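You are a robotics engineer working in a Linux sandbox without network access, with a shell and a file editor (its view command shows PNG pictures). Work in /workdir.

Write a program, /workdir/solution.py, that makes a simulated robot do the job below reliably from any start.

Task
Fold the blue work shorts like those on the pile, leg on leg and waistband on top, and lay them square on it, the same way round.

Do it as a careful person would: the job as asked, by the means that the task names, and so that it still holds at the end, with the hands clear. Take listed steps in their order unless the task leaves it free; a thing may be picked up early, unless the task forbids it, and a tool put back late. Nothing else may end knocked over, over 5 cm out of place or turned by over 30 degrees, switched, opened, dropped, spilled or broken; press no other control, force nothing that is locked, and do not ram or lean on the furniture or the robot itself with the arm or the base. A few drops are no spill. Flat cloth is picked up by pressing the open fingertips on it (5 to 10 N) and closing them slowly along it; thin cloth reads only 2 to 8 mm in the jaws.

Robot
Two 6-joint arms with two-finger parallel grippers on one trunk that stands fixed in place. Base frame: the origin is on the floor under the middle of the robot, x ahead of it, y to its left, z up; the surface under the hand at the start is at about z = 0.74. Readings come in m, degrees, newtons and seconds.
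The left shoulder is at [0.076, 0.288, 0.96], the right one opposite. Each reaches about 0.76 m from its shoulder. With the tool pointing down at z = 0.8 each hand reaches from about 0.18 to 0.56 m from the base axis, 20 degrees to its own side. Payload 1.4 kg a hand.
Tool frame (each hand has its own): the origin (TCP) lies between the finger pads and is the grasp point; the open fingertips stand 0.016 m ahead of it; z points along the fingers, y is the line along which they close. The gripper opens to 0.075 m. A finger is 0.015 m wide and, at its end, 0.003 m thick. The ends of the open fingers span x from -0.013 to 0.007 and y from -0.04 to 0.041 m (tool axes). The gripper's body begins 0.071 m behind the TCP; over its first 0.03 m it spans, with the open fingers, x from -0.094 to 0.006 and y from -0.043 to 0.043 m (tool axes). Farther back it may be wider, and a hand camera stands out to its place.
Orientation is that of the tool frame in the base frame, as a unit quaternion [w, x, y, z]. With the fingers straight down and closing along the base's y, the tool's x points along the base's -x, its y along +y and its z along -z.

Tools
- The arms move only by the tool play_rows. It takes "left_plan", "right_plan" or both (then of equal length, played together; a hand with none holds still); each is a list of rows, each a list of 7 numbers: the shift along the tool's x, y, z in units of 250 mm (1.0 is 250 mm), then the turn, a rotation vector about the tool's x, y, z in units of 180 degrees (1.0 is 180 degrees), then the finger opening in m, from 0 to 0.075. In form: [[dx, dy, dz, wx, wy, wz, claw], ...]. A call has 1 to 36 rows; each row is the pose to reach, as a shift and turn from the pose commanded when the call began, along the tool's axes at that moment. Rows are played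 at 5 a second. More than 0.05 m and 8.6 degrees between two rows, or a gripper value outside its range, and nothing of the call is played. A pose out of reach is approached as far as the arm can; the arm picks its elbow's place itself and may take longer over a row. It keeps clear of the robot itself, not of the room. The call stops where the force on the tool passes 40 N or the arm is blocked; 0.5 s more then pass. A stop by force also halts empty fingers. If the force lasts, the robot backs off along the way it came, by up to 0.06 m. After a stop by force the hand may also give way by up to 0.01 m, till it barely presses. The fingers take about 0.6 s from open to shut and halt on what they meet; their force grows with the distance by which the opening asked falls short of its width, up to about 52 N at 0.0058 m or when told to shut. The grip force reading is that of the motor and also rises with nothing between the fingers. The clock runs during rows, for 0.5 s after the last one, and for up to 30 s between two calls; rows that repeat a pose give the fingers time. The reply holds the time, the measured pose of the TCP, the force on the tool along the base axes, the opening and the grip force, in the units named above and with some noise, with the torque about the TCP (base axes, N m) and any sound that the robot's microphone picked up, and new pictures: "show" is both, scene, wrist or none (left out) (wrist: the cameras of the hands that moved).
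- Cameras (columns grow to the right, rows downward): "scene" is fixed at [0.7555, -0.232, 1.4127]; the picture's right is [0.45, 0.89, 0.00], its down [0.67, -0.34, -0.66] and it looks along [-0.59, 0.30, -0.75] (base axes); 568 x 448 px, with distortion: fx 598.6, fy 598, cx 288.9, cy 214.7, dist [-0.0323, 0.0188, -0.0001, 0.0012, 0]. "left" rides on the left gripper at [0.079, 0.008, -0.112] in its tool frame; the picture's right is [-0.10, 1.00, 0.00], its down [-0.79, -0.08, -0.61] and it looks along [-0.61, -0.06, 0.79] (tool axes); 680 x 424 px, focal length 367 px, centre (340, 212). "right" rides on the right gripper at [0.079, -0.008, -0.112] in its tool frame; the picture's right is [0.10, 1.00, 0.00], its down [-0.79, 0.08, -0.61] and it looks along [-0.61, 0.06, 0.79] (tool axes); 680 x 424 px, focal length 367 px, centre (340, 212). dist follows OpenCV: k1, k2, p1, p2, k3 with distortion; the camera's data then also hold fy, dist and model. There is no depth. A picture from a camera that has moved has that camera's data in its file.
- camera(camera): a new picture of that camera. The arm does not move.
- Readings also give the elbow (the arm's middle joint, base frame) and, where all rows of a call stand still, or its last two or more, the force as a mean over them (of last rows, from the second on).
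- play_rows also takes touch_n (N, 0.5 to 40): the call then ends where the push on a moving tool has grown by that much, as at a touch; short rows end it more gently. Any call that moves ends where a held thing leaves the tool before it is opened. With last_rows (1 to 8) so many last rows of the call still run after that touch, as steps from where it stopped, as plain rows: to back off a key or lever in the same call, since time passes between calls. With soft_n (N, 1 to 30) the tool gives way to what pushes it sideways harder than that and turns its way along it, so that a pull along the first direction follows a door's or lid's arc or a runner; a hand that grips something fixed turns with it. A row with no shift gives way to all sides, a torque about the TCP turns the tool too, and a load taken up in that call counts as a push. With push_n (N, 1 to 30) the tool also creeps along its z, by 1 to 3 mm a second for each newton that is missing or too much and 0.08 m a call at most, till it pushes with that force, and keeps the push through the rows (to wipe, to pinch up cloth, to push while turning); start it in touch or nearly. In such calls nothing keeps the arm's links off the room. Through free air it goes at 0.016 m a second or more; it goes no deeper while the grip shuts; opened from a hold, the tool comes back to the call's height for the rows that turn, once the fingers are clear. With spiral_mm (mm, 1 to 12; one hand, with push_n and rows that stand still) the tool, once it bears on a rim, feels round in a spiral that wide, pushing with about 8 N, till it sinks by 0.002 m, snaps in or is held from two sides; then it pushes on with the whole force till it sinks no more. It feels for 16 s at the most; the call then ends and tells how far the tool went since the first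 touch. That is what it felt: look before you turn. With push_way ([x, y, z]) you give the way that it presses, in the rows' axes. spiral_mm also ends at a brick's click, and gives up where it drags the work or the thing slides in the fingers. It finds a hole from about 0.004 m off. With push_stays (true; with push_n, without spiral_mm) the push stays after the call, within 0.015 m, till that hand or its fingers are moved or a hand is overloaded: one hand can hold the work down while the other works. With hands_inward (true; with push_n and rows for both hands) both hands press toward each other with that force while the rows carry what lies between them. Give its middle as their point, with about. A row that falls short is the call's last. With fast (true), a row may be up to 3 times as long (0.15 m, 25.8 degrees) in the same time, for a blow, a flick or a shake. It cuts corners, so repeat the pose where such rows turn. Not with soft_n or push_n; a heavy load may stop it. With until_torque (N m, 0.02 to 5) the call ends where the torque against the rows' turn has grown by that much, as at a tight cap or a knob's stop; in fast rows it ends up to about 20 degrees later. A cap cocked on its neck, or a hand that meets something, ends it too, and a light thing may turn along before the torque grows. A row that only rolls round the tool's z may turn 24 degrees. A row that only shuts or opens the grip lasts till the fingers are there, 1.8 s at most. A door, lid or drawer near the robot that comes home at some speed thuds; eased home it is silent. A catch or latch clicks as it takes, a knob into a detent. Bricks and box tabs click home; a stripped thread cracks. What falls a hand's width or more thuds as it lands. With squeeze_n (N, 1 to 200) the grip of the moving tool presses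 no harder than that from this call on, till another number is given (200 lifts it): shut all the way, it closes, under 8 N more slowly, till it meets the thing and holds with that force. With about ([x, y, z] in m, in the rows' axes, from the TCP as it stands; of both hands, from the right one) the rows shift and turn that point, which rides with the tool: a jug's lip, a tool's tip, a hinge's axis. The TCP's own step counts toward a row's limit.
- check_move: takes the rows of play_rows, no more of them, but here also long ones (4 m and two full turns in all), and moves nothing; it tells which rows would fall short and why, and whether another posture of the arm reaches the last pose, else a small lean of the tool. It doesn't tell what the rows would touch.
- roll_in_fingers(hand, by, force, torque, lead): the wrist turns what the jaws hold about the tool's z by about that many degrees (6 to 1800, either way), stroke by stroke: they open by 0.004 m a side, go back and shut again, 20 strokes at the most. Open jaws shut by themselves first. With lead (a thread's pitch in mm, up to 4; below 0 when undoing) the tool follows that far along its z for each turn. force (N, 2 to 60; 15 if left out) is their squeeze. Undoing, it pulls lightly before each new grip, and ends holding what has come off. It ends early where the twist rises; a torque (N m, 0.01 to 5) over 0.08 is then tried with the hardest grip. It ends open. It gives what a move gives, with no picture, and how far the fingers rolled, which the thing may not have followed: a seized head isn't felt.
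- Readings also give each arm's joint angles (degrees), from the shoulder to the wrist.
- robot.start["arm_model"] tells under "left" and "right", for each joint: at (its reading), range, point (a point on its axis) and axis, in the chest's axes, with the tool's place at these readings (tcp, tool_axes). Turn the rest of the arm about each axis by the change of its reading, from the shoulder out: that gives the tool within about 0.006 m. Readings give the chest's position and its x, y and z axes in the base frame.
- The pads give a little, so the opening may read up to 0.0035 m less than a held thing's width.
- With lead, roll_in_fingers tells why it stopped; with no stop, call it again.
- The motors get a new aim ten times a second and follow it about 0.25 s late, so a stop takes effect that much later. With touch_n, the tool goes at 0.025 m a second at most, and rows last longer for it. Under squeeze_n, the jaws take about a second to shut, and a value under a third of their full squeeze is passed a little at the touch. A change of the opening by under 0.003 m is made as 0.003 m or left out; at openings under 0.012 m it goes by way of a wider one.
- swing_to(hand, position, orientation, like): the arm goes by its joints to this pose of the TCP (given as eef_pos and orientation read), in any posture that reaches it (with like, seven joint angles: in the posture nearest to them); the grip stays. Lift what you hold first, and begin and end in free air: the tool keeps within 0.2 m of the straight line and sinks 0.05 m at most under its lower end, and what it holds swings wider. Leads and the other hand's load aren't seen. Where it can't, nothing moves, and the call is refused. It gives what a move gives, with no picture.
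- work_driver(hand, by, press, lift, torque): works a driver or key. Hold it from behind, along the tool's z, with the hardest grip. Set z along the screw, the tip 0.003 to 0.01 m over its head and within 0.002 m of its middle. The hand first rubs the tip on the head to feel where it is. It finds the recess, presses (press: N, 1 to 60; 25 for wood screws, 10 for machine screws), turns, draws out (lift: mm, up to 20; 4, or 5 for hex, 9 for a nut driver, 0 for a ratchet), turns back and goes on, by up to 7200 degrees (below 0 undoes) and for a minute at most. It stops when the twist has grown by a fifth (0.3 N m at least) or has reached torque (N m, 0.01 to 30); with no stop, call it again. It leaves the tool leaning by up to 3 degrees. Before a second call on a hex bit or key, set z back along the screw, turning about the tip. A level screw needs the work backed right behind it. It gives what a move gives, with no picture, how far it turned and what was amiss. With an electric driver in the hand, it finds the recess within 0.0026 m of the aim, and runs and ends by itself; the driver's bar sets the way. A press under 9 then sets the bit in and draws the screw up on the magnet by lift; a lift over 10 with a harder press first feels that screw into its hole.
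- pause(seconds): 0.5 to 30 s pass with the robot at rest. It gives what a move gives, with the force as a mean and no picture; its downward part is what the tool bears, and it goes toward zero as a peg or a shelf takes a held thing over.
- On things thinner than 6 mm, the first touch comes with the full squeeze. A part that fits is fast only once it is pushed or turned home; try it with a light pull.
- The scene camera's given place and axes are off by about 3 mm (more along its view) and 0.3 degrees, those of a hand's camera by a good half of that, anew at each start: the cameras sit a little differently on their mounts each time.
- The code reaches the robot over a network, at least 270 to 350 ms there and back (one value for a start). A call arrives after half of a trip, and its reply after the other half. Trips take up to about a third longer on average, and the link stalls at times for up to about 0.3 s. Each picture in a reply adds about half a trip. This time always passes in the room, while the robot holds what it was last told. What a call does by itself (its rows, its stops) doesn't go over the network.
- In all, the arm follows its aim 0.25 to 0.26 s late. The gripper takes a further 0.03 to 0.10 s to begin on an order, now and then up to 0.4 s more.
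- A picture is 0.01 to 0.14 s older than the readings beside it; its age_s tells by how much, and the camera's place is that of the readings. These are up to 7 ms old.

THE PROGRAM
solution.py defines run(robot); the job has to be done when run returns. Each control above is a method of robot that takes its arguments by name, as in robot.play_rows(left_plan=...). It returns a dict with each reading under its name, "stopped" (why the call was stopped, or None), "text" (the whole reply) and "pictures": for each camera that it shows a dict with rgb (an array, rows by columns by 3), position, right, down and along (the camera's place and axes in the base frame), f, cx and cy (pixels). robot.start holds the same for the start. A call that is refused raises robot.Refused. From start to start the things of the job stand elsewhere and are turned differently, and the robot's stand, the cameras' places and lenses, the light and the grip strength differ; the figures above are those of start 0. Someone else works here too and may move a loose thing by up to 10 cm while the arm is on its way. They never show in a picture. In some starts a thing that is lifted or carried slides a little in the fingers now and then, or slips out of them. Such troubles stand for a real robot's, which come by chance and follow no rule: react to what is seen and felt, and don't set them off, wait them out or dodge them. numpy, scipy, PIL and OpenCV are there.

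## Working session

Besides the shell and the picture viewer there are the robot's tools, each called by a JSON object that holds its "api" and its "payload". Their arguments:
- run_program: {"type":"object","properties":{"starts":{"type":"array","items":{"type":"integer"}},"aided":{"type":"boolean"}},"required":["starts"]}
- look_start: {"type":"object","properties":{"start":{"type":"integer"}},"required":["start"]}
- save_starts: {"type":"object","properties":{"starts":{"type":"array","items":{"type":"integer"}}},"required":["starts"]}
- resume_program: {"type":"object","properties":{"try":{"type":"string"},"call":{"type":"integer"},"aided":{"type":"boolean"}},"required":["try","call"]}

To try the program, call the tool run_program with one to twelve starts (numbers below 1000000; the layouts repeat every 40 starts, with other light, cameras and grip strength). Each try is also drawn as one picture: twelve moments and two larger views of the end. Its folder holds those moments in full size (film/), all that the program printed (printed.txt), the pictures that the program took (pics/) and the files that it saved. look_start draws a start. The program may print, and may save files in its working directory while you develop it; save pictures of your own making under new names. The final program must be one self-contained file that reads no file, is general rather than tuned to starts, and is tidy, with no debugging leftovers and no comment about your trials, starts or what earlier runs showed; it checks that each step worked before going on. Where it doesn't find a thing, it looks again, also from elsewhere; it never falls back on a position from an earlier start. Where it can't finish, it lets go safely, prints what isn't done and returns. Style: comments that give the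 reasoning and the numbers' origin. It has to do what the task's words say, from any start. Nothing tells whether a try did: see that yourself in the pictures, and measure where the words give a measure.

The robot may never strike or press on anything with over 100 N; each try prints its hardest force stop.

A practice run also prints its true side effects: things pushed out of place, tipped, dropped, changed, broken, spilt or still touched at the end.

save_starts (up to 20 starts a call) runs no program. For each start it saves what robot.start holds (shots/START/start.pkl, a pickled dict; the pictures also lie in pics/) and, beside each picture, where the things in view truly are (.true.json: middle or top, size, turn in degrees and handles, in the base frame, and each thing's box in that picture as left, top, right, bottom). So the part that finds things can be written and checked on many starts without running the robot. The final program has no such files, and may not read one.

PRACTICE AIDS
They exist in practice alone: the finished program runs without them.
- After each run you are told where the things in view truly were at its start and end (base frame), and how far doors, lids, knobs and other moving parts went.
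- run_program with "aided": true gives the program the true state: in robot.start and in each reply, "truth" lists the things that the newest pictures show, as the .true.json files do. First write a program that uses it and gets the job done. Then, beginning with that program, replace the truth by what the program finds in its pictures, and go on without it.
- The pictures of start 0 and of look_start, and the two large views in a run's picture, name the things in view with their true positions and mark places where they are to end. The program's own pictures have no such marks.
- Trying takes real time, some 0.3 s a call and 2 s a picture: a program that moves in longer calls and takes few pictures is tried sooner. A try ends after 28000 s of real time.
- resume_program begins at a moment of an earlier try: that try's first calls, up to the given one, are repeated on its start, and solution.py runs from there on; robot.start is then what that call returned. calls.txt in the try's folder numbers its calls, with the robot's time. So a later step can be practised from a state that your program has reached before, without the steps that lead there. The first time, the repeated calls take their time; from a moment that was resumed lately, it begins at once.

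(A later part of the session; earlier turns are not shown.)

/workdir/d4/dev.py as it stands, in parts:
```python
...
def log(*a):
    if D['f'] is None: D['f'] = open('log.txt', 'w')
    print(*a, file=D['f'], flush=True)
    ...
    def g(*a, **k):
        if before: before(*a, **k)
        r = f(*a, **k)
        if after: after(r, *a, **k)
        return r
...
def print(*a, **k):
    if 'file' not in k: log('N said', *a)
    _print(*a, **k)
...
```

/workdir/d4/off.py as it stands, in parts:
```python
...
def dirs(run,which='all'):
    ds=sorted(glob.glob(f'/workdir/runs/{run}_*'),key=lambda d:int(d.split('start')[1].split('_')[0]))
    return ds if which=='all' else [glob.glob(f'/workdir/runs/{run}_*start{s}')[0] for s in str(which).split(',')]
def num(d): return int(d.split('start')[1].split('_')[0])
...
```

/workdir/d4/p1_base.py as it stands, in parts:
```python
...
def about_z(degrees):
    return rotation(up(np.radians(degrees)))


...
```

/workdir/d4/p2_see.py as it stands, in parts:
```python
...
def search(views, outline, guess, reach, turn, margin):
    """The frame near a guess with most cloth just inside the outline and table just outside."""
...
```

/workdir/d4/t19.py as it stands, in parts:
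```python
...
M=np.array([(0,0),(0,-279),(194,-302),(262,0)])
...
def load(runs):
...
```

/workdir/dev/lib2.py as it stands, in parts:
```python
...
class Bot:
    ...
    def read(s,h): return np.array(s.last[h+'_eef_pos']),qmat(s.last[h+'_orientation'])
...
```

```bash
cd /workdir/d4; for s in 145 139; do echo == $s; grep -A200 -m1 '^N start' ../runs/023_start$s/log.txt | grep -v '^     T' | cut -c1-220 | head -60; done; python3 t17.py 023
```

```text
== 145
N start [211.  81.] 37.2 (-7 -279 11) (191 -320 2) (255 8 14) (2 2 20)
[181.8|1244] pull_onto_pile/pinch |r [ 624 -297 817] e[0 2 5] F[-2 1 0] g63.8 q[-6 61 49 53 81 65]
N conflict pinch PAIR_WITHOUT_BAND 0.01
[184.4|1254] pull_onto_pile/pinch |r [ 612 -307 748] e[-5 0 -5] F[-2 1 9] g63.6 q[-7 65 56 43 82 64]
[187.1|1287] pull_onto_pile/pinch |r [ 597 -313 743] e[8 2 1] F[ 2 -1 11] g5.1 q[-8 59 70 33 81 64]
[189.0|1309] pull_onto_pile/pinch |r [ 587 -311 768] e[-1 3 -4] F[ 1 0 -2] g3.7 q[-8 56 72 36 80 64]
N said Trouble while laying it on the pile: the pinch holds only 3.7 mm of cloth.
[191.5|1333] finish/let_go |r [ 587 -312 857] e[-1 3 -3] F[-3 1 -2] g39.8 q[-8 49 62 53 81 64]
[197.1|1340] finish/let_go |l [302 359 949] e[ 2 -1 -1] F[0 0 1] g0.0 q[ -7 -5 112 70 87 -71] |r [ 301 -359 950] e[1 1 0] F[ 0 -1 1] g0.0 q[ -7 -3 111 72 85 -74]
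[200.8|1346] take_stock/look_from_both_sides |l [555 27 975] e[0 1 2] F[1 0 1] g0.0 q[ 32 46 42 60 91 -46] |r [ 556 -349 975] e[0 0 2] F[3 0 1] g0.0 q[ -1 49 33 87 89 -81]
N PAIR_WITHOUT_BAND.take_stock (534 -70 10.8) 0.97 0.0 HR(198 -309 2) HL(185 -298 22) WL(269 -151 9) WR(248 -191 10) N(255 -10 29) top 32
N said resume at sliding the pair to the pile
[205.3|1351] line_up |l [301 360 950] e[1 0 0] F[-1 -1 -1] g0.0 q[ -7 -6 113 70 87 -72]
[208.2|1357] line_up/find_pile/look_down |r [ 300 -528 1018] e[ 3 1 -3] F[1 0 1] g0.0 q[-25 14 83 83 112 -63]
[213.7|1364] line_up/find_pile/look_down |r [ 380 -425 1020] e[-1 1 -1] F[-1 1 -1] g0.0 q[-39 16 79 84 66 59]
N PILE.line_up (387 -319 -24.7) 0.91 0.0 HR(370 150 2) HL(352 152 22) WL(336 321 9) WR(342 275 10) N(243 428 29) top 32
[219.1|1370] line_up/glide |r [ 646 -201 813] e[-4 0 0] F[-2 0 1] g69.9 q[ 9 63 45 43 89 -2]
[223.6|1404] line_up/glide |r [ 662 -194 810] e[-2 -1 -3] F[9 1 1] g69.9 q[10 65 44 39 88 -4]
[227.2|1409] line_up/look_down |r [ 636 -264 1017] e[ 2 -1 -4] F[7 2 2] g0.0 q[ 15 47 42 56 117 -68]
[232.9|1415] line_up/look_down |r [ 624 -128 1018] e[-1 1 -3] F[1 1 1] g0.0 q[ 5 48 42 53 60 62]
N PAIR.line_up (539 -67 12.4) 1.0 0.0 HR(194 -315 2) HL(181 -303 22) WL(266 -156 9) WR(246 -197 10) N(255 -15 28) top 31
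N conflict line_up PAIR 0.0
N conflict line_up PILE 0.0
N path 262.0 -104.0 11.0 -271.0
N start [202.  68.] 34.8 (-10 -269 18) (194 -315 2) (260 3 11) (3 5 21)
[236.1|1420] pull_onto_pile/pinch |r [ 612 -306 815] e[0 2 4] F[-2 -1 0] g62.6 q[-7 60 50 55 83 67]
N conflict pinch PAIR_WITHOUT_BAND 0.0
[239.1|1431] pull_onto_pile/pinch |r [ 598 -308 746] e[-5 1 -5] F[-5 1 11] g62.2 q[-7 63 60 44 84 67]
[241.8|1453] pull_onto_pile/pinch |r [ 584 -311 741] e[11 4 -1] F[ 2 1 10] g6.3 q[-8 58 73 34 83 66]
[243.7|1466] pull_onto_pile/pinch |r [ 572 -310 767] e[-1 5 -6] F[-4 2 0] g3.6 q[-8 54 73 39 82 66]
N said Trouble while laying it on the pile: the pinch holds only 3.6 mm of cloth.
[246.6|1479] finish/let_go |r [ 571 -312 854] e[-2 3 -6] F[-1 1 -2] g39.6 q[-8 47 65 54 83 66]
[252.3|1485] finish/let_go |l [300 360 950] e[0 0 0] F[0 0 0] g0.0 q[ -7 -6 113 70 87 -72] |r [ 302 -360 951] e[2 0 1] F[ 1 0 -1] g0.0 q[ -7 -3 110 72 86 -74]
[256.0|1490] take_stock/look_from_both_sides |l [552 19 974] e[1 1 2] F[ 6 -3 2] g0.0 q[ 33 47 40 61 91 -45] |r [ 550 -358 975] e[-1 0 3] F[-4 1 -2] g0.0 q[ -2 46 38 84 89 -82]
N PAIR_WITHOUT_BAND.take_stock (537 -64 5.2) 0.78 0.01 HR(210 -305 2) HL(196 -294 21) WL(274 -144 9) WR(239 -202 10) N(253 -20 26) top 31
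N said resume at sliding the pair to the pile
[260.6|1493] line_up |l [301 361 950] e[1 1 0] F[-1 -1 0] g0.0 q[ -8 -5 112 70 87 -72]
[263.5|1497] line_up/find_pile/look_down |r [ 298 -527 1019] e[ 1 2 -2] F[ 4 -2 1] g0.0 q[-25 14 84 84 111 -63]
[269.1|1502] line_up/find_pile/look_down |r [ 381 -424 1020] e[ 0 1 -1] F[-2 4 -3] g0.0 q[-39 16 80 84 65 59]
N PILE.line_up (386 -319 -24.4) 0.91 0.0 HR(365 133 2) HL(348 135 21) WL(341 305 9) WR(339 237 10) N(262 402 26) top 31
[274.1|1506] line_up/glide |r [ 637 -205 814] e[-3 0 2] F[-6 -1 1] g69.9 q[ 9 65 41 48 90 1]
[278.4|1529] line_up/glide |r [ 662 -193 808] e[-1 -3 -6] F[ 0 -1 0] g69.9 q[ 9 66 43 40 87 -6]
[282.0|1533] line_up/look_down |r [ 633 -262 1020] e[ 1 -1 -1] F[2 1 1] g0.0 q[ 15 46 44 56 117 -68]
[287.7|1538] line_up/look_down |r [ 621 -126 1018] e[-2 1 -3] F[1 0 0] g0.0 q[ 5 47 43 53 59 63]
N PAIR.line_up (543 -63 10.0) 0.87 0.01 HR(208 -308 2) HL(195 -297 21) WL(272 -147 9) WR(239 -205 10) N(253 -23 26) top 31
N conflict line_up PAIR 0.01
N conflict line_up PILE 0.0
N path 262.0 -104.0 11.0 -271.0
N start [195.  65.] 32.1 (-5 -273 10) (208 -308 2) (261 3 8) (1 2 21)
[290.8|1542] pull_onto_pile/pinch |r [ 606 -304 814] e[0 3 5] F[-1 0 0] g62.1 q[-6 61 48 59 85 69]
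N conflict pinch PAIR_WITHOUT_BAND 0.0
[293.6|1547] pull_onto_pile/pinch |r [ 594 -309 744] e[-6 1 -5] F[-1 0 10] g61.9 q[-6 66 55 49 85 69]
[296.3|1563] pull_onto_pile/pinch |r [ 585 -311 744] e[14 4 2] F[ 2 1 10] g6.8 q[-7 59 70 37 84 69]
[298.2|1573] pull_onto_pile/pinch |r [ 573 -310 767] e[ 2 5 -5] F[ 2 0 -2] g3.9 q[-7 56 69 43 84 69]
N said Trouble while laying it on the pile: the pinch holds only 3.9 mm of cloth.
[300.7|1584] finish/let_go |r [ 571 -311 857] e[ 0 4 -3] F[ 0 0 -2] g39.9 q[-7 50 59 60 84 69]
[306.4|1588] finish/let_go |l [301 361 950] e[1 1 0] F[ 0 -1 0] g0.0 q[ -8 -5 112 71 87 -72] |r [ 302 -360 950] e[2 0 0] F[2 0 1] g0.0 q[ -7 -3 110 72 86 -75]
[310.1|1592] take_stock/look_from_both_sides |l [544 21 973] e[-6 2 1] F[-3 2 -1] g0.0 q[ 33 45 45 60 91 -45] |r [ 549 -356 973] e[-2 0 0] F[-3 0 -2] g0.0 q[ -2 45 40 84 89 -82]
N PAIR_WITHOUT_BAND.take_stock (538 -60 2.7) 0.81 0.01 HR(214 -303 3) HL(200 -294 21) WL(277 -141 9) WR(228 -215 16) N(253 -34 24) top 34
N said resume at sliding the pair to the pile
== 139
N start [206.  71.] 35.9 (-3 -276 13) (194 -307 2) (261 12 19) (-4 5 16)
[190.9|1295] pull_onto_pile/pinch |r [ 621 -401 816] e[3 2 2] F[-3 2 0] g65.0 q[-18 61 50 48 78 54]
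N conflict pinch PAIR_WITHOUT_BAND 0.0
[193.6|1306] pull_onto_pile/pinch |r [ 611 -405 748] e[-4 0 -7] F[-3 1 10] g64.7 q[-18 66 55 40 79 54]
[196.8|1346] pull_onto_pile/pinch |r [ 602 -410 745] e[15 4 3] F[ 2 0 11] g6.4 q[-19 61 68 30 76 52]
[198.7|1367] pull_onto_pile/pinch |r [ 588 -408 766] e[ 1 6 -6] F[ 0 1 -2] g4.5 q[-20 58 68 35 76 52]
N said Trouble while laying it on the pile: the pinch holds only 4.5 mm of cloth.
[201.3|1386] finish/let_go |r [ 587 -411 854] e[ 0 3 -6] F[-2 1 -2] g40.3 q[-20 51 60 50 77 52]
[207.0|1391] finish/let_go |l [301 364 950] e[1 4 0] F[0 0 0] g0.0 q[ -8 -4 112 71 87 -70] |r [ 303 -360 949] e[ 3 0 -1] F[1 0 1] g0.0 q[ -7 -5 112 70 87 -73]
[211.3|1398] take_stock/look_from_both_sides |l [546 -79 975] e[-1 -1 3] F[-2 2 -1] g0.0 q[ 41 49 42 46 92 -35] |r [ 546 -451 973] e[0 3 1] F[0 0 0] g0.0 q[-12 39 52 72 92 -92]
N PAIR_WITHOUT_BAND.take_stock (522 -172 11.8) 0.78 0.0 HR(195 -299 2) HL(187 -293 21) WL(274 -151 12) WR(259 -179 16) N(264 7 29) top 31
N said resume at sliding the pair to the pile
[216.2|1404] line_up |l [305 357 952] e[ 5 -3 2] F[-2 0 -1] g0.0 q[ -7 -4 111 71 87 -68]
[218.9|1408] line_up/find_pile/look_down |r [ 297 -531 1020] e[ 1 -1 -1] F[ 0 0 -1] g0.0 q[-26 11 86 80 113 -63]
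[224.5|1414] line_up/find_pile/look_down |r [ 383 -424 1022] e[0 1 1] F[1 0 1] g0.0 q[-39 15 81 81 67 59]
N PILE.line_up (389 -424 -21.7) 0.84 0.0 HR(358 141 2) HL(348 143 21) WL(342 308 12) WR(345 277 16) N(247 435 29) top 31
[227.3|1418] line_up/find_pile/look_down |r [ 445 -515 1022] e[-2 1 1] F[-1 2 -1] g0.0 q[-44 30 60 78 66 60]
[232.8|1424] line_up/find_pile/look_down |r [ 349 -612 1018] e[-1 1 -2] F[0 0 0] g0.0 q[-33 30 61 80 114 -64]
N PILE.line_up (389 -429 -21.6) 0.93 0.0 HR(356 145 2) HL(346 146 21) WL(341 312 12) WR(343 281 16) N(245 439 29) top 31
[237.2|1428] line_up/glide |r [ 639 -303 817] e[-2 -2 4] F[-8 0 -1] g69.7 q[ 0 57 55 39 91 0]
[241.6|1452] line_up/glide |r [ 659 -290 806] e[ 0 -2 -7] F[8 0 0] g69.7 q[ 1 61 51 36 90 -3]
[245.2|1456] line_up/look_down |r [ 619 -347 1015] e[ 3 -1 -6] F[2 0 0] g0.0 q[ 8 41 50 55 118 -66]
[250.9|1462] line_up/look_down |r [ 629 -209 1018] e[ 1 1 -3] F[1 0 1] g0.0 q[-3 42 50 51 62 64]
N PAIR.line_up (529 -163 13.8) 1.0 0.0 HR(192 -309 2) HL(184 -302 21) WL(270 -160 12) WR(256 -188 14) N(262 -2 28) top 30
N conflict line_up PAIR 0.0
N conflict line_up PILE 0.0
N path 262.0 -104.0 11.0 -271.0
N start [194.  70.] 33.1 (-0 -274 12) (192 -309 2) (265 6 11) (-4 4 16)
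[253.9|1466] pull_onto_pile/pinch |r [ 609 -399 814] e[1 3 2] F[ 5 -2 0] g63.0 q[-17 59 53 49 80 57]
N conflict pinch PAIR_WITHOUT_BAND 0.0
[256.6|1474] pull_onto_pile/pinch |r [ 602 -405 746] e[-4 0 -7] F[-2 1 10] g62.7 q[-17 65 57 41 81 56]
[260.0|1495] pull_onto_pile/pinch |r [ 594 -408 748] e[18 3 6] F[ 3 -1 9] g5.3 q[-19 59 70 30 78 55]
[261.9|1509] pull_onto_pile/pinch |r [ 579 -405 767] e[ 2 7 -6] F[ 5 -1 -2] g5.0 q[-19 56 70 36 79 55]
N gap 5.0
[263.2|1520] pull_onto_pile/carry |r [ 577 -410 818] e[ 1 2 -7] F[ 4 -1 -2] g5.0 q[-21 45 81 28 74 52]
[265.8|1538] pull_onto_pile/carry |r [ 601 -611 822] e[-1 10 -3] F[-4 4 0] g4.8 q[-40 67 43 35 64 35]
[268.0|1552] pull_onto_pile/carry |r [ 435 -658 816] e[ 8 7 -4] F[ 4 -2 -1] g4.8 q[-55 47 79 31 68 41]
[269.9|1563] pull_onto_pile/carry |r [ 325 -691 794] e[15 4 4] F[ 2 -1 -1] g4.8 q[-65 47 80 40 77 38]
[272.4|1573] pull_onto_pile |r [ 268 -680 865] e[ 1 0 -5] F[-1 2 -1] g34.7 q[-70 35 82 52 78 33]
[275.1|1577] check_result/look_down |r [ 443 -518 1017] e[-3 -2 -4] F[-1 0 -1] g0.0 q[-44 30 61 77 65 60]
[280.6|1581] check_result/look_down |r [ 350 -612 1018] e[ 0 1 -3] F[-4 1 -1] g0.0 q[-33 29 62 80 114 -64]
N top seen [ 1  4  5 15] true [0 6 4] HR(209 -291 33) HL(201 -293 49) WL(280 -138 43) WR(259 -181 40) N(254 5 62) top 62
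N truepile [2.5 2.3 0.3] [-10.3  14.8  -2.7]
N end (389 -436 -19.3) HR(209 -291 33) HL(201 -293 49) WL(280 -138 43) WR(259 -181 40) N(254 5 62) top 62
N c1 (209 -291 33) (259 19 43) (-11 -2 44) (9 -279 42)
[283.6|1583] finish/let_go |l [304 357 952] e[ 4 -3 2] F[1 0 0] g0.0 q[ -7 -4 111 72 87 -68] |r [ 299 -361 949] e[-1 -1 -1] F[ 0 -1 -1] g0.0 q[ -7 -6 113 70 88 -73]
N said The shorts are folded and lie square on the pile.
023 41 hover fit [-6. -4.] -1.7 sup 0.77 truecorner [  -6. -278.   13.] pressed mid in F [  16. -250.    2.] shut [  12. -247.    5.] ['8.7', '7.8']
023 42 hover fit [-2. -5.] 1.2 sup 0.77 truecorner [  13. -288.    2.] pressed mid in F [  17. -249.    4.] shut [  11. -246.    7.] ['9.0', '7.2']
023 43 hover fit [-7. -5.] -3.1 sup 0.54 truecorner [  -3. -281.   18.] pressed mid in F [  18. -249.    4.] shut [  10. -248.    6.] ['11.5', '11.2']
023 44 hover fit [-2. -6.] 0.6 sup 0.77 truecorner [  10. -290.    3.] pressed mid in F [  15. -250.    3.] shut [  11. -247.    7.] ['8.6', '7.9']
023 45 hover fit [-7.  2.] -4.4 sup 0.62 truecorner [  -2. -277.   11.] pressed mid in F [  20. -251.    5.] shut [   8. -249.    6.] ['8.7', '7.8']
023 75 hover fit [-11.  -1.] -5.1 sup 0.54 truecorner [   9. -288.    2.] pressed mid in F [  19. -251.    3.] shut [  13. -250.    4.] ['7.8', '7.2']
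023 92 hover fit [-5.  1.] -3.6 sup 0.69 truecorner [   6. -287.    8.] pressed mid in F [  17. -251.    5.] shut [  10. -248.    7.] ['7.0', '6.8']
023 114 hover fit [-8. -4.] -0.5 sup 0.85 truecorner [  -5. -280.    7.] pressed mid in F [  17. -250.    2.] shut [  11. -248.    5.] ['7.6', '6.2']
023 139 hover fit [-4. -0.] -0.9 sup 0.85 truecorner [  -3. -276.   13.] pressed mid in F [  16. -250.    8.] shut [   6. -252.    5.] ['6.4', '4.5']
023 145 hover fit [-10.  -5.] -3.9 sup 0.85 truecorner [  -7. -280.   11.] pressed mid in F [  15. -250.    8.] shut [  -1. -253.    3.] ['5.1', '3.7']
023 152 hover fit [-4. -4.] -1.1 sup 0.77 truecorner [  -2. -277.   15.] pressed mid in F [  15. -252.    3.] shut [  14. -250.    7.] ['8.0', '7.3']
023 159 hover fit [-5. -2.] 0.0 sup 0.77 truecorner [  -4. -279.   15.] pressed mid in F [  16. -248.    3.] shut [   8. -248.    6.] ['8.9', '8.3']
```

```bash
cd /workdir/d4; cat ov.py | head -60; cat off.py; ls ../runs/023_start145/pics | head -80 | tr '\n' ' '; ls ../runs/023_start145/film; grep -n '' ../runs/023_start145/calls.txt | sed -n 40,62p | cut -c1-200
```

```text
# ov.py RUN starts cols x0,x1,y0,y1,res,z tag[:i-j]...   (pile-relative y if y0,y1 given with P prefix)
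from off import *
a=sys.argv[4];rel=a[0]=='P';a=list(map(float,a.lstrip('P').split(',')));ims=[]
for d in dirs(sys.argv[1],sys.argv[2]):
    b=Bot(FakeRobot(num(d)));x,y=np.array(a[0:2]),np.array(a[2:4])
    if rel:
        l=[l for l in open(d+'/log.txt') if l.startswith('N PILE.')][-1].split('(')[1].split(')')[0].split();c=Frame((float(l[0])/1000,float(l[1])/1000),float(l[2]))(0.127,-0.15);x=x+c[0];y=y+c[1]
    for t in sys.argv[5:]:
        tag,*sl=t.split(':');fs=sorted(glob.glob(f'{d}/s???_{tag}_[lr].pkl'))
        if sl: fs=fs[slice(*[int(v) if v else None for v in sl])]
        if not fs: ims.append(np.zeros((10,10,3),np.uint8));continue
        im=ortho([oldview(b,f) for f in fs],[pickle.load(open(f,'rb'))['rgb'] for f in fs],x,y,a[4],a[5]);ims.append(label(im,f'{num(d)} {t}'))
grid(ims,int(sys.argv[3]))
import pickle,glob,os,sys,json,time
for f in ('p1_base.py','p2_see.py','p3_move.py'): exec(open('/workdir/d4/'+f).read())
np.set_printoptions(precision=3,suppress=True,linewidth=200)
def dirs(run,which='all'):
    ds=sorted(glob.glob(f'/workdir/runs/{run}_*'),key=lambda d:int(d.split('start')[1].split('_')[0]))
    return ds if which=='all' else [glob.glob(f'/workdir/runs/{run}_*start{s}')[0] for s in str(which).split(',')]
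def num(d): return int(d.split('start')[1].split('_')[0])
class FakeRobot:
    def __init__(s,k): s.start=pickle.load(open(f'/workdir/shots/{k%40}/start.pkl','rb'))
def oldview(b,f,err=True):
    p=pickle.load(open(f,'rb'));b.reply=p['read']
    if err:
        for h in HANDS: b.arms[h].error=p['x'][h]
    b.reply=dict(b.reply,pictures={p['cam']:p});return b.view(p['cam'])
def views(b,d,tag,err=True,cams='lr'): return [oldview(b,f,err) for f in sorted(glob.glob(f'{d}/s???_{tag}_[{cams}].pkl'))]
def shorts(b): return [t for t in b.reply['truth'] if 'own_corners' in t][0]
def tframe(b):
    c=np.array(shorts(b)['own_corners']);return Frame((c[2]+c[3])/2,heading_of(c[2]-c[3])-90)
def diff(a,t): return np.round(np.r_[t.local(a.origin)[:2]*1000,a.heading-t.heading],1)
def ortho(V,pics,x,y,res,z):
    X,Y=np.meshgrid(np.arange(x[1],x[0],-res),np.arange(y[1],y[0],-res),indexing='ij');P=np.stack([X,Y,np.full_like(X,TABLE+z)],-1)
    best=np.zeros(X.shape);out=np.zeros(X.shape+(3,),np.uint8)
    for v,rgb in zip(V,pics):
        s=(P-v.position)@v.axes.T;uv=(s[...,:2]/np.maximum(s[...,2:],1e-3)*v.focal+v.centre).clip(-9,9999).astype(np.float32)
        im=cv2.remap(np.ascontiguousarray(rgb[:,:,::-1]),uv[...,0],uv[...,1],cv2.INTER_LINEAR)
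        m=cv2.morphologyEx((v.kind==0).astype(np.uint8),cv2.MORPH_OPEN,np.ones((7,7)));m=cv2.dilate(m,np.ones((5,5)))
        ok=cv2.remap((1-0.95*m).astype(np.float32),uv[...,0],uv[...,1],cv2.INTER_NEAREST)
        d=P-v.position;w=ok*np.abs(d[...,2])/(d**2).sum(-1);k=w>best;out[k]=im[k];best[k]=w[k]
    return np.clip(255*(out/255.)**0.8,0,255).astype(np.uint8)
def dots(im,P,x,y,res,col):
    r=np.rint((x[1]-P[:,0])/res).astype(int);c=np.rint((y[1]-P[:,1])/res).astype(int);k=(r>=0)&(r<im.shape[0])&(c>=0)&(c<im.shape[1]);im[r[k],c[k]]=col
def world(o,f): return f.origin[:2]+o.points@f.axes[:2,:2].T
def grid(ims,cols,out='/workdir/pics/m.jpg'):
    h=max(i.shape[0] for i in ims);w=max(i.shape[1] for i in ims);ims=[np.pad(i,((0,h-i.shape[0]+2),(0,w-i.shape[1]+2),(0,0))) for i in ims]
    while len(ims)%cols: ims.append(ims[0]*0)
    cv2.imwrite(out,np.vstack([np.hstack(ims[i:i+cols]) for i in range(0,len(ims),cols)]),[cv2.IMWRITE_JPEG_QUALITY,90])
def label(im,t): cv2.putText(im,t,(4,14),0,0.5,(0,0,255),1,cv2.LINE_AA);return im
000_left.json 000_left.png 000_right.json 000_right.png 000_scene.json 000_scene.png 001_left.json 001_left.png 001_right.json 001_right.png 002_left.json 002_left.png 002_right.json 002_right.png 004_left.json 004_left.png 004_right.json 004_right.png 009_left.json 009_left.png 009_right.json 009_right.png 012_left.json 012_left.png 020_left.json 020_left.png 020_right.json 020_right.png 023_left.json 023_left.png 032_left.json 032_left.png 032_right.json 032_right.png 044_left.json 044_left.png 044_right.json 044_right.png 047_left.json 047_left.png 054_right.json 054_right.png 059_left.json 059_left.png 059_right.json 059_right.png 063_left.json 063_left.png 063_right.json 063_right.png 068_right.json 068_right.png 069_right.json 069_right.png 074_right.json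 074_right.png 075_right.json 075_right.png 076_right.json 076_right.png 084_left.json 084_left.png 084_right.json 084_right.png 087_right.json 087_right.png 088_right.json 088_right.png 092_right.json 092_right.png 093_right.json 093_right.png 095_right.json 095_right.png 102_left.json 102_left.png 102_right.json 102_right.png 105_right.json 105_right.png 00_0s.png
01_24s.png
02_43s.png
03_74s.png
04_94s.png
05_119s.png
06_145s.png
07_192s.png
08_233s.png
09_294s.png
10_347s.png
11_415s.png
40:40 128.0 s play_rows
41:41 130.8 s play_rows
42:42 136.0 s play_rows
43:43 138.4 s play_rows
44:44 141.8 s play_rows
45:45 145.3 s play_rows
46:46 148.6 s play_rows
47:47 152.2 s play_rows
48:48 157.7 s play_rows
49:49 163.4 s play_rows
50:50 170.1 s play_rows
51:51 173.1 s play_rows
52:52 178.6 s play_rows
53:53 181.8 s play_rows
54:54 184.4 s play_rows
55:55 187.1 s play_rows
56:56 189.0 s play_rows
57:57 191.5 s play_rows
58:58 197.1 s play_rows
59:59 200.8 s play_rows
60:60 205.3 s play_rows
61:61 208.2 s play_rows
62:62 213.7 s play_rows
```

```bash
cd /workdir/d4; cat > t28.py <<'E'
from off import *
import re
R=[]
for run in sys.argv[1].split(','):
  for d in dirs(run):
    L=open(d+'/log.txt').read().split('\n');I=[k for k,l in enumerate(L) if l.startswith('N start')]
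    if not I: continue
    i=I[0];mv=[l for l in L[i:] if l.startswith('[') and 'pinch' in l]
    mv=mv[:4]
    if len(mv)<4: continue
    q=np.array(re.search(r' q\[([-\d ]+)\]',mv[1]).group(1).split(),float);g=[float(re.search(r' g([\d.]+)',l).group(1)) for l in mv]
    pos=[np.array(re.search(r'\|r \[([-\d ]+)\]',l).group(1).split(),float) for l in mv]
    R.append((g[0],g[3],run,num(d),pos[1],q,np.linalg.norm(pos[1][:2]-(76,-288)),np.linalg.norm((pos[2]-pos[1])[:2])))
R.sort(key=lambda r:r[6])
for r in R: print(r[2],r[3],'open',r[0],'held',r[1],'z',r[4][2],'dist',round(r[6]),'elbow',r[5][2],'moved',round(r[7]))
E
python3 t28.py 019,020,021,022,023
```

```text
Traceback (most recent call last):
  File "/workdir/d4/t28.py", line 6, in <module>
    L=open(d+'/log.txt').read().split('\n');I=[k for k,l in enumerate(L) if l.startswith('N start')]
      ~~~~^^^^^^^^^^^^^^
FileNotFoundError: [Errno 2] No such file or directory: '/workdir/runs/021_start12/log.txt'
```

```bash
cd /workdir/d4; python3 t28.py 018,019,020,022,023
```

```text
018 22 open 60.8 held 8.0 z 742.0 dist 279 elbow 118.0 moved 15
018 17 open 61.2 held 4.3 z 742.0 dist 300 elbow 116.0 moved 16
022 38 open 60.5 held 7.2 z 743.0 dist 304 elbow 122.0 moved 11
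023 92 open 60.5 held 6.8 z 745.0 dist 314 elbow 112.0 moved 8
023 45 open 60.9 held 7.8 z 745.0 dist 314 elbow 112.0 moved 12
022 12 open 60.9 held 6.1 z 744.0 dist 314 elbow 119.0 moved 5
018 15 open 61.0 held 7.0 z 743.0 dist 316 elbow 116.0 moved 7
020 33 open 61.0 held 7.4 z 742.0 dist 318 elbow 122.0 moved 7
020 17 open 60.8 held 6.8 z 740.0 dist 326 elbow 116.0 moved 8
018 18 open 61.1 held 7.4 z 742.0 dist 339 elbow 112.0 moved 7
019 52 open 61.1 held 7.0 z 745.0 dist 344 elbow 114.0 moved 5
019 73 open 60.5 held 6.7 z 741.0 dist 345 elbow 117.0 moved 5
023 43 open 60.8 held 11.2 z 744.0 dist 362 elbow 101.0 moved 8
022 35 open 60.7 held 7.4 z 740.0 dist 362 elbow 101.0 moved 11
020 29 open 61.1 held 7.4 z 742.0 dist 362 elbow 104.0 moved 9
020 31 open 60.8 held 7.6 z 741.0 dist 370 elbow 103.0 moved 10
019 69 open 61.4 held 7.1 z 740.0 dist 374 elbow 101.0 moved 9
022 119 open 60.7 held 6.6 z 738.0 dist 374 elbow 104.0 moved 9
020 79 open 61.1 held 7.0 z 738.0 dist 376 elbow 104.0 moved 6
022 39 open 60.7 held 8.0 z 741.0 dist 381 elbow 103.0 moved 9
018 23 open 60.5 held 7.7 z 741.0 dist 381 elbow 92.0 moved 12
018 8 open 60.8 held 6.8 z 742.0 dist 381 elbow 98.0 moved 4
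020 74 open 61.3 held 7.8 z 738.0 dist 385 elbow 101.0 moved 7
022 34 open 61.1 held 7.0 z 739.0 dist 387 elbow 100.0 moved 9
023 75 open 61.2 held 7.2 z 743.0 dist 388 elbow 102.0 moved 6
023 44 open 61.0 held 7.9 z 743.0 dist 393 elbow 97.0 moved 5
018 10 open 60.5 held 7.5 z 742.0 dist 394 elbow 91.0 moved 8
022 36 open 60.8 held 6.2 z 743.0 dist 396 elbow 90.0 moved 8
023 42 open 61.2 held 7.2 z 744.0 dist 398 elbow 93.0 moved 6
023 159 open 60.7 held 8.3 z 743.0 dist 406 elbow 98.0 moved 8
019 79 open 61.1 held 3.5 z 740.0 dist 408 elbow 96.0 moved 14
019 74 open 60.9 held 7.1 z 737.0 dist 410 elbow 95.0 moved 4
020 32 open 60.6 held 7.2 z 741.0 dist 413 elbow 97.0 moved 5
022 112 open 60.8 held 7.0 z 743.0 dist 415 elbow 96.0 moved 6
023 114 open 60.7 held 6.2 z 742.0 dist 416 elbow 96.0 moved 6
020 30 open 61.3 held 8.5 z 739.0 dist 417 elbow 92.0 moved 7
020 72 open 60.5 held 6.2 z 742.0 dist 419 elbow 95.0 moved 8
020 26 open 60.9 held 7.5 z 740.0 dist 419 elbow 91.0 moved 6
023 152 open 61.2 held 7.3 z 743.0 dist 421 elbow 92.0 moved 2
019 70 open 61.0 held 7.7 z 740.0 dist 424 elbow 90.0 moved 5
019 72 open 61.1 held 7.7 z 743.0 dist 426 elbow 94.0 moved 3
023 41 open 60.9 held 7.8 z 742.0 dist 431 elbow 93.0 moved 5
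018 21 open 60.9 held 8.8 z 741.0 dist 434 elbow 82.0 moved 6
019 66 open 60.9 held 6.3 z 740.0 dist 437 elbow 87.0 moved 7
022 37 open 60.4 held 6.6 z 738.0 dist 447 elbow 81.0 moved 6
020 28 open 60.8 held 6.2 z 743.0 dist 447 elbow 76.0 moved 3
019 68 open 60.8 held 7.8 z 742.0 dist 450 elbow 75.0 moved 5
018 24 open 60.7 held 7.5 z 743.0 dist 463 elbow 73.0 moved 3
022 104 open 60.8 held 6.6 z 741.0 dist 469 elbow 72.0 moved 5
018 0 open 60.4 held 8.0 z 742.0 dist 471 elbow 54.0 moved 6
019 64 open 61.1 held 7.0 z 742.0 dist 486 elbow 69.0 moved 1
018 19 open 64.0 held 8.6 z 748.0 dist 504 elbow 47.0 moved 13
018 25 open 63.8 held 6.0 z 747.0 dist 519 elbow 49.0 moved 11
023 145 open 63.8 held 3.7 z 748.0 dist 536 elbow 56.0 moved 16
020 59 open 66.0 held 6.2 z 746.0 dist 543 elbow 57.0 moved 11
023 139 open 65.0 held 4.5 z 748.0 dist 548 elbow 55.0 moved 10
022 99 open 65.3 held 7.0 z 746.0 dist 549 elbow 47.0 moved 11
022 105 open 64.4 held 6.4 z 749.0 dist 549 elbow 55.0 moved 9
019 65 open 63.0 held 7.0 z 745.0 dist 553 elbow 48.0 moved 9
```

```bash
cd /workdir/d4; for s in 023_start75 022_start35 023_start114 023_start43; do echo == $s; grep -A200 -m1 '^N start' ../runs/$s/log.txt | grep -E 'N start|carry|pull_onto_pile \||top seen|truepile|N end|N c1' | cut -c1-150; done; cat t19.py; python3 t19.py 020,022,023
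```

```text
== 023_start75
N start [213.  73.] 37.6 (9 -288 2) (185 -312 2) (259 13 13) (-1 7 7)
[198.1|1344] pull_onto_pile/carry |r [ 432 -397 819] e[-2 2 -6] F[ 3 -1 -1] g7.2 q[-31 28 108 31 62 10]
[200.4|1372] pull_onto_pile/carry |r [ 536 -558 817] e[-5 11 -8] F[-4 6 -2] g7.0 q[-41 57 58 45 58 -1]
[202.7|1405] pull_onto_pile/carry |r [ 417 -681 818] e[ 8 11 -2] F[-1 4 0] g7.0 q[-61 57 58 48 58 4]
[204.6|1432] pull_onto_pile/carry |r [ 343 -755 797] e[23 19 7] F[1 4 2] g7.2 q[-69 58 56 44 70 7]
[207.2|1448] pull_onto_pile |r [ 278 -779 865] e[ 2 2 -5] F[ 2 -7 2] g35.4 q[-75 50 55 52 73 2]
N top seen [23 -3 -1 26] true [21  6 -3] HR(207 -295 31) HL(198 -298 52) WL(282 -175 29) WR(269 -187 44) N(284 -2 56) top 62
N truepile [-5.6  5.4 -0.2] [-22.2   9.1  -2.2]
N end (266 -508 9.2) HR(207 -295 31) HL(198 -298 52) WL(282 -175 29) WR(269 -187 44) N(284 -2 56) top 62
N c1 (4 -256 46) (207 -295 31) (286 1 47) (23 18 38)
== 022_start35
N start [204.  75.] 38.3 (8 -296 10) (208 -333 2) (271 1 16) (17 -3 17)
[200.9|1170] pull_onto_pile/carry |r [ 401 -422 818] e[ 0 3 -7] F[ 0 0 -3] g6.1 q[-34 30 105 34 61 6]
[203.2|1210] pull_onto_pile/carry |r [ 510 -576 825] e[-2 5 0] F[-7 7 -2] g6.1 q[-41 62 44 54 58 -2]
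[205.6|1244] pull_onto_pile/carry |r [ 383 -692 813] e[ 6 8 -7] F[ 4 -5 -1] g5.9 q[-61 64 44 59 59 5]
[207.5|1268] pull_onto_pile/carry |r [ 303 -765 793] e[16 15 3] F[-1 8 1] g6.1 q[-68 66 41 56 72 8]
[210.1|1290] pull_onto_pile |r [ 244 -785 860] e[ 2 1 -10] F[-1 2 0] g35.1 q[-74 58 40 62 74 3]
N top seen [24 16  3 26] true [21 14  0] HR(257 -280 21) HL(231 -282 49) WL(320 -112 38) WR(299 -174 40) N(298 8 55) top 62
N truepile [29.1 13.5  1.6] [12.4 16.6 -0.4]
N end (237 -516 7.4) HR(257 -280 21) HL(231 -282 49) WL(320 -112 38) WR(299 -174 40) N(298 8 55) top 62
N c1 (44 -260 44) (257 -280 21) (303 38 44) (49 30 49)
== 023_start114
N start [214.  78.] 38.6 (-5 -280 7) (182 -318 3) (262 6 18) (-4 4 10)
[191.8|1339] pull_onto_pile/carry |r [ 461 -220 818] e[-3 1 -7] F[ 1 1 -2] g6.2 q[ -1 23 118 14 70 45]
[194.1|1371] pull_onto_pile/carry |r [ 547 -400 821] e[-6 5 -4] F[-5 5 -1] g6.2 q[-24 50 71 44 63 22]
[196.5|1410] pull_onto_pile/carry |r [ 411 -507 815] e[ 1 9 -5] F[ 2 0 -3] g6.2 q[-46 30 107 25 63 26]
[198.4|1436] pull_onto_pile/carry |r [ 324 -579 793] e[ 9 10 3] F[4 1 1] g6.2 q[-59 33 103 33 74 22]
[200.9|1458] pull_onto_pile |r [ 271 -590 865] e[ 1 3 -5] F[ 0 -1 -1] g35.2 q[-66 23 101 48 76 16]
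N top seen [  1 -15  -2  17] true [  4 -15  -4] HR(188 -321 26) HL(182 -317 49) WL(276 -184 36) WR(255 -209 40) N(272 -27 60) top 61
N truepile [-0.5  5.5 -0.1] [-19.5   5.9  -2.1]
N end (284 -320 4.1) HR(188 -321 26) HL(182 -317 49) WL(276 -184 36) WR(255 -209 40) N(272 -27 60) top 61
N c1 (-4 -278 49) (188 -321 26) (276 -15 45) (11 1 37)
== 023_start43
N start [210.  75.] 39.6 (-4 -281 18) (187 -318 3) (265 7 14) (-1 -9 22)
[197.6|1441] pull_onto_pile/carry |r [ 414 -374 821] e[-1 1 -4] F[ 3 -2 -1] g10.9 q[-27 29 108 35 62 13]
[200.0|1467] pull_onto_pile/carry |r [ 516 -542 822] e[-4 6 -3] F[ 3 -2 -1] g10.9 q[-38 65 42 64 60 -1]
[202.3|1492] pull_onto_pile/carry |r [ 390 -660 820] e[5 9 0] F[ 4 -4 -1] g10.9 q[-59 60 53 61 60 6]
[204.4|1510] pull_onto_pile/carry |r [ 307 -736 794] e[10 13 4] F[-2 10 0] g10.9 q[-67 67 41 66 73 8]
[206.9|1522] pull_onto_pile |r [ 252 -756 865] e[ 0 1 -5] F[ 0 -1 -1] g34.7 q[-73 58 41 72 75 4]
N top seen [-6 -3  2 11] true [-5  2  0] HR(186 -307 34) HL(164 -312 44) WL(269 -151 39) WR(252 -191 40) N(252 -6 61) top 65
N truepile [ 0.6 -0.7  0.5] [-16.1   2.8  -2.5]
N end (245 -483 8.5) HR(186 -307 34) HL(164 -312 44) WL(269 -151 39) WR(252 -191 40) N(252 -6 61) top 65
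N c1 (-4 -280 41) (186 -307 34) (255 11 52) (-1 -2 41)
from off import *
import re
def T(l): return np.array([list(map(float,m.split())) for m in re.findall(r'\(([-\d ]+)\)',l[l.index('HR'):] if 'HR' in l else l)])
M=np.array([(0,0),(0,-279),(194,-302),(262,0)])
def pose(c):
    C=np.array([c[np.argmin(np.linalg.norm(c-m,axis=1))] for m in M]);a,b=M-M.mean(0),C-C.mean(0);return C,np.degrees(np.arctan2((a[:,0]*b[:,1]-a[:,1]*b[:,0]).sum(),(a*b).sum()))
def path(run,v):
    if run=='019': return dict(e=((270,-110),(22,-275)),f=((280,-100),(22,-275)),g=((270,-100),(22,-275)))[v]
    return {'020':((270,-105),(21,-271)),'022':((265,-100),(16,-268))}.get(run) or PATHS[run]
PATHS={}
def load(runs):
  R=[]
  for run in runs:
    for d in dirs(run):
        L=open(d+'/log.txt').read().split('\n');G=lambda t:[l for l in L if l.startswith('N '+t+' ')];g=lambda t:(G(t) or [''])[-1]
        if 'HR' not in g('end') or len(G('start'))!=1: continue
        C,h=pose(T(g('c1'))[:,:2]);st=g('start');s0=np.array(st.split('[')[1].split(']')[0].split(),float);h0=float(st.split(']')[1].split()[0])
        C0,dh=pose(T(st)[:,:2]) if '(' in st else (M,0)
        pl=list(map(float,[l for l in L if l.startswith('N PILE.')][-1].split('(')[1].split(')')[0].split()))
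        p=np.array(g('truepile').split('[')[1].split(']')[0].split(),float) if '[' in g('truepile') else np.full(3,np.nan)
        via,end=path(run,g('variant')[10:11]) if not g('path') else np.array(g('path').split()[2:],float).reshape(2,2)
        c=Frame(np.array(pl[:2])/1000,pl[2])(*MIDDLE)
        R.append(dict(run=run,s=num(d),h=h,C=C,C0=C0,s0=s0,h0=h0,dh=dh,pile=np.r_[c[:2]*1000,pl[2]],perr=p,via=np.array(via,float),end=np.array(end,float),gap=float(g('gap')[6:])))
  return R
def trail(r,Lh,al):
    h=np.radians(r['h0']);p=r['s0']+about_z(r['h0'])[:2,:2]@(0,26)
    for q in (r['via'],r['end']):
        d=q-p;s=np.linalg.norm(d);b=np.arctan2(-d[1],-d[0]);e=h+np.radians(al)-b
        h=b+2*np.arctan(np.tan(e/2)*np.exp(-s/Lh))-np.radians(al);p=q
    return np.degrees(h)
if __name__=='__main__':
    R=load(sys.argv[1].split(','));h=np.array([r['h'] for r in R]);print(len(R),'sd',h.std())
    from scipy.optimize import least_squares
    x=least_squares(lambda x:[trail(r,*x)-r['h'] for r in R],[190,60]);print(x.x,np.std(x.fun))
    res=-x.fun
    F=dict(h0=[r['h0'] for r in R],u0=[r['s0'][0] for r in R],v0=[r['s0'][1] for r in R],px=[r['pile'][0] for r in R],py=[r['pile'][1] for r in R],ph=[r['pile'][2] for r in R],gap=[r['gap'] for r in R],dh=[r['dh'] for r in R],far=[r['C0'][3,0] for r in R],left=[r['C0'][3,1] for r in R],endu=[r['C'][1,0]-r['end'][0] for r in R],endv=[r['C'][1,1]-r['end'][1] for r in R])
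    for k,v in F.items(): print(k,'sd',np.std(v).round(1),'corr h',np.corrcoef(v,h)[0,1].round(2),'corr res',np.corrcoef(v,res)[0,1].round(2),'slope',np.polyfit(v,res,1)[0].round(3))
    for r,e in zip(R,res): print(r['run'],r['s'],round(r['h'],1),'res',round(e,1),r['h0'],r['s0'],r['pile'].round(),'corner-end',r['C'][1]-r['end'],r['perr'])
34 sd 2.471525895305004
[345.184  68.127] 2.3063613318359524
h0 sd 2.4 corr h 0.12 corr res 0.05 slope 0.045
u0 sd 7.5 corr h -0.11 corr res -0.14 slope -0.044
v0 sd 5.1 corr h 0.25 corr res 0.29 slope 0.129
px sd 28.0 corr h 0.36 corr res 0.37 slope 0.03
py sd 77.7 corr h 0.04 corr res 0.12 slope 0.003
ph sd 10.8 corr h -0.43 corr res -0.38 slope -0.082
gap sd 0.9 corr h 0.02 corr res 0.01 slope 0.02
dh sd 0.9 corr h 0.21 corr res 0.23 slope 0.616
far sd 5.1 corr h -0.3 corr res -0.34 slope -0.154
left sd 4.3 corr h 0.11 corr res 0.15 slope 0.081
endu sd 11.2 corr h 0.55 corr res 0.47 slope 0.096
endv sd 6.7 corr h -0.29 corr res -0.28 slope -0.097
020 17 1.4 res 0.8 35.1 [204.  68.] [ 364. -522.    4.] corner-end [-2. -9.] [13.8  4.3  0.2]
020 26 -1.2 res -1.7 36.0 [209.  70.] [ 388. -496.   -9.] corner-end [-12.  -2.] [8.7 5.8 0. ]
020 28 -2.8 res -3.0 36.4 [215.  71.] [ 428. -569.   -4.] corner-end [-16.   0.] [ 4.3 -3.6  0.5]
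020 29 -1.4 res -1.9 34.8 [203.  68.] [ 406. -551.    7.] corner-end [-13.  -7.] [6.4 1.3 0.4]
020 30 2.0 res 1.6 35.3 [208.  67.] [ 391. -490.   -8.] corner-end [-20. -13.] [5.8 2.3 0.5]
020 31 -2.8 res -3.5 36.4 [207.  72.] [ 359. -583.   -4.] corner-end [-10.  -8.] [ 2.5 -4.  -0.8]
020 32 -2.1 res -2.5 33.2 [197.  73.] [ 394. -392.   -3.] corner-end [-18. -13.] [ 5.3 -3.1  0.4]
020 33 -0.8 res -1.3 34.5 [201.  73.] [ 326. -468.    0.] corner-end [-17.  -5.] [ 5.4 -0.1 -0.1]
020 59 5.4 res 4.4 38.4 [214.  73.] [ 450. -622.  -22.] corner-end [ 4. -6.] [10.1  8.8  0.6]
020 72 -0.8 res -0.8 32.6 [199.  71.] [ 393. -392.   -3.] corner-end [-13. -10.] [ 5.8 -2.   0.3]
020 74 0.0 res -0.5 34.9 [203.  71.] [ 405. -462.    1.] corner-end [ -2. -11.] [16.6  7.   0.6]
020 79 1.6 res 1.2 33.0 [196.  70.] [ 416. -428.    6.] corner-end [  3. -12.] [14.9  5.5  1.5]
022 12 -2.4 res -1.8 32.4 [200.  85.] [ 404. -478.   19.] corner-end [-39.   0.] [-16.7   0.1  -2.1]
022 34 3.8 res 3.4 34.9 [201.  75.] [ 406. -463.    2.] corner-end [-2. -4.] [14.9  7.8  0.3]
022 35 1.8 res 0.4 38.3 [204.  75.] [ 382. -647.    5.] corner-end [28.  8.] [29.1 13.5  1.6]
022 36 -1.0 res -1.6 36.2 [205.  77.] [ 436. -626.    8.] corner-end [-11.   2.] [ 6.4 -3.4  0.6]
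022 37 1.2 res 0.2 36.8 [203.  71.] [ 434. -429.   -6.] corner-end [-8. -6.] [9.3 3.9 0. ]
022 38 -1.4 res -1.9 34.9 [199.  78.] [ 387. -480.   17.] corner-end [-16.  -8.] [-0.7 -1.3 -1.3]
022 39 3.6 res 3.4 33.9 [197.  78.] [ 415. -426.    7.] corner-end [ 0. -5.] [15.6  3.9  1.2]
022 99 4.3 res 3.5 38.7 [209.  88.] [ 452. -618.  -21.] corner-end [ 1. -1.] [10.   5.6  0.4]
022 104 3.0 res 2.3 38.9 [217.  71.] [ 384. -549.  -20.] corner-end [  1. -24.] [ 5.4 -5.9  0.8]
022 105 4.7 res 3.5 41.5 [218.  87.] [ 449. -508.  -24.] corner-end [  4. -17.] [ 3.6 -2.4  0.2]
022 112 3.6 res 3.4 33.6 [196.  80.] [ 391. -392.   -4.] corner-end [-15.  -2.] [ 8.3 -2.   0.8]
022 119 3.7 res 2.9 34.5 [192.  77.] [ 415. -426.    6.] corner-end [  0. -11.] [15.2  3.5  1.5]
023 41 0.4 res -0.1 38.0 [207.  74.] [ 373. -428.  -13.] corner-end [-21.  -6.] [-0.4  0.2  0.1]
023 42 -2.2 res -2.3 38.3 [215.  72.] [ 367. -521.   -7.] corner-end [-12.  -5.] [1.8 0.4 0.7]
023 43 0.4 res -0.5 39.6 [210.  75.] [ 390. -613.    6.] corner-end [-15.  -9.] [ 0.6 -0.7  0.5]
023 44 -0.5 res -0.8 39.5 [218.  75.] [ 364. -511.   -5.] corner-end [-16.  -6.] [ 0.3 -0.4  0.1]
023 45 0.8 res 0.4 40.8 [220.  79.] [ 374. -570.   14.] corner-end [-16.  -8.] [-0.8 -2.5 -0.8]
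023 75 -3.4 res -3.3 37.6 [213.  73.] [ 411. -636.    7.] corner-end [-7. 15.] [-5.6  5.4 -0.2]
023 92 -1.3 res -1.6 39.6 [216.  79.] [ 383. -487.   16.] corner-end [-17.  -9.] [2.  0.6 0.2]
023 114 -3.7 res -3.8 38.6 [214.  78.] [ 418. -461.    2.] corner-end [-15.  -7.] [-0.5  5.5 -0.1]
023 152 0.1 res 0.0 35.3 [198.  80.] [ 394. -395.   -3.] corner-end [-20.  -8.] [ 1.6 -1.4  0.1]
023 159 1.4 res 1.8 36.0 [208.  81.] [ 427. -421.    8.] corner-end [-16.  -9.] [-1.3 -1.  -0.1]
```

```bash
cd /workdir/d4; cat > t29.py <<'E'
from t19 import *
R=load(sys.argv[1].split(','));X=[]
for r in R:
    d=dirs(r['run'],r['s'])[0];L=open(d+'/log.txt').read().split('\n')
    mv=[l for l in L if 'pull_onto_pile/carry' in l and l.startswith('[')]
    e=[np.array(re.search(r' e\[([-\d ]+)\]',l).group(1).split(),float)@about_z(r['pile'][2]) for l in mv[-3:]]
    mid=r['C'].mean(0)-M.mean(0)-(r['end']-(11,-271))
    X.append(np.r_[e[-1][:2],mid,r['h'],e[0][:2]]);print(r['run'],r['s'],'evia',e[0].round(),'e',e[-1].round(),'mid',mid.round(),'corner',r['C'][1]-r['end'],round(r['h'],1))
X=np.array(X);print(X.mean(0).round(1),X.std(0).round(1));print(np.corrcoef(X.T).round(2))
print(np.polyfit(X[:,0],X[:,2],1),np.polyfit(X[:,1],X[:,3],1))
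E
python3 t29.py 023; python3 t29.py 020,022 | tail -32
```

```text
023 41 evia [-8.  6. -5.] e [6. 8. 2.] mid [-8. -1.] corner [-21.  -6.] 0.4
023 42 evia [-7.  8. -4.] e [10. 12.  3.] mid [ 4. -3.] corner [-12.  -5.] -2.2
023 43 evia [-3.  6. -3.] e [11. 12.  4.] mid [-5.  1.] corner [-15.  -9.] 0.4
023 44 evia [-7.  9. -4.] e [ 8. 11.  3.] mid [-6. -1.] corner [-16.  -6.] -0.5
023 45 evia [-3.  5. -1.] e [ 8. 11.  3.] mid [-2. -1.] corner [-16.  -8.] 0.8
023 75 evia [-4. 12. -8.] e [25. 16.  7.] mid [16. 12.] corner [-7. 15.] -3.4
023 92 evia [-7.  9. -4.] e [ 7. 12.  2.] mid [ 1. -6.] corner [-17.  -9.] -1.3
023 114 evia [-6.  5. -4.] e [ 9. 10.  3.] mid [ 4. -8.] corner [-15.  -7.] -3.7
023 152 evia [-7.  5. -5.] e [8. 8. 4.] mid [-8. -4.] corner [-20.  -8.] 0.1
023 159 evia [-7.  6. -4.] e [6. 9. 1.] mid [-1.  2.] corner [-16.  -9.] 1.4
[ 9.8 10.8 -0.4 -0.9 -0.8 -5.9  7.2] [5.3 2.3 6.8 5.3 1.7 1.7 2.2]
[[ 1.    0.85  0.81  0.8  -0.58  0.55  0.62]
 [ 0.85  1.    0.82  0.63 -0.56  0.57  0.78]
 [ 0.81  0.82  1.    0.5  -0.77  0.36  0.62]
 [ 0.8   0.63  0.5   1.   -0.04  0.44  0.53]
 [-0.58 -0.56 -0.77 -0.04  1.   -0.09 -0.48]
 [ 0.55  0.57  0.36  0.44 -0.09  1.    0.06]
 [ 0.62  0.78  0.62  0.53 -0.48  0.06  1.  ]]
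[  1.033 -10.5  ] [  1.47  -16.806]
020 26 evia [-7.  7. -3.] e [ 9. 11.  4.] mid [3. 0.] corner [-12.  -2.] -1.2
020 28 evia [-4.  8. -4.] e [11. 12.  5.] mid [ 2. -0.] corner [-16.   0.] -2.8
020 29 evia [-3.  6. -1.] e [11. 11.  7.] mid [ 5. -4.] corner [-13.  -7.] -1.4
020 30 evia [-8.  5. -3.] e [4. 9. 1.] mid [-8. -2.] corner [-20. -13.] 2.0
020 31 evia [-5.  8. -2.] e [ 8. 11.  4.] mid [10. -6.] corner [-10.  -8.] -2.8
020 32 evia [-8.  6. -4.] e [7. 7. 2.] mid [  2. -14.] corner [-18. -13.] -2.1
020 33 evia [-8.  6. -2.] e [ 6. 10.  3.] mid [ 0. -2.] corner [-17.  -5.] -0.8
020 59 evia [-6.  9. -6.] e [ 9. 10.  2.] mid [10. 10.] corner [ 4. -6.] 5.4
020 72 evia [-9.  5. -4.] e [6. 7. 3.] mid [ 5. -9.] corner [-13. -10.] -0.8
020 74 evia [-5.  7. -4.] e [7. 8. 1.] mid [13. -5.] corner [ -2. -11.] 0.0
020 79 evia [-9.  6. -3.] e [7. 9. 2.] mid [17. -4.] corner [  3. -12.] 1.6
022 12 evia [-6.  8. -2.] e [10. 13.  2.] mid [-23.   0.] corner [-39.   0.] -2.4
022 34 evia [-4.  7. -4.] e [ 7. 10.  0.] mid [6. 6.] corner [-2. -4.] 3.8
022 35 evia [-2.  5.  0.] e [17. 13.  3.] mid [44. 24.] corner [28.  8.] 1.8
022 36 evia [-6.  7. -6.] e [15. 16.  6.] mid [4. 7.] corner [-11.   2.] -1.0
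022 37 evia [-9.  6. -5.] e [7. 9. 4.] mid [ 4. -1.] corner [-8. -6.] 1.2
022 38 evia [-3.  6. -4.] e [10. 13.  3.] mid [-1. -6.] corner [-16.  -8.] -1.4
022 39 evia [-5.  9. -4.] e [7. 9. 1.] mid [8. 7.] corner [ 0. -5.] 3.6
022 99 evia [-5.  8. -6.] e [11. 10.  6.] mid [ 6. 14.] corner [ 1. -1.] 4.3
022 104 evia [-7.  7. -5.] e [10. 10.  2.] mid [-6. -3.] corner [  1. -24.] 3.0
022 105 evia [-6.  8. -6.] e [11. 10.  3.] mid [-6.  7.] corner [  4. -17.] 4.7
022 112 evia [-5.  6. -2.] e [ 5. 10.  3.] mid [-9.  7.] corner [-15.  -2.] 3.6
022 119 evia [-6.  8. -5.] e [6. 8. 2.] mid [8. 3.] corner [  0. -11.] 3.7
[ 8.8 10.3  4.4  1.2  1.  -6.   6.9] [ 3.   2.  11.8  8.   2.6  2.   1.2]
[[ 1.    0.77  0.38  0.55 -0.12  0.6   0.15]
 [ 0.77  1.    0.01  0.43 -0.26  0.5   0.14]
 [ 0.38  0.01  1.    0.4   0.13  0.28 -0.15]
 [ 0.55  0.43  0.4   1.    0.59  0.52  0.24]
 [-0.12 -0.26  0.13  0.59  1.    0.03  0.28]
 [ 0.6   0.5   0.28  0.52  0.03  1.    0.21]
 [ 0.15  0.14 -0.15  0.24  0.28  0.21  1.  ]]
[ 1.5   -8.691] [  1.716 -16.473]
```

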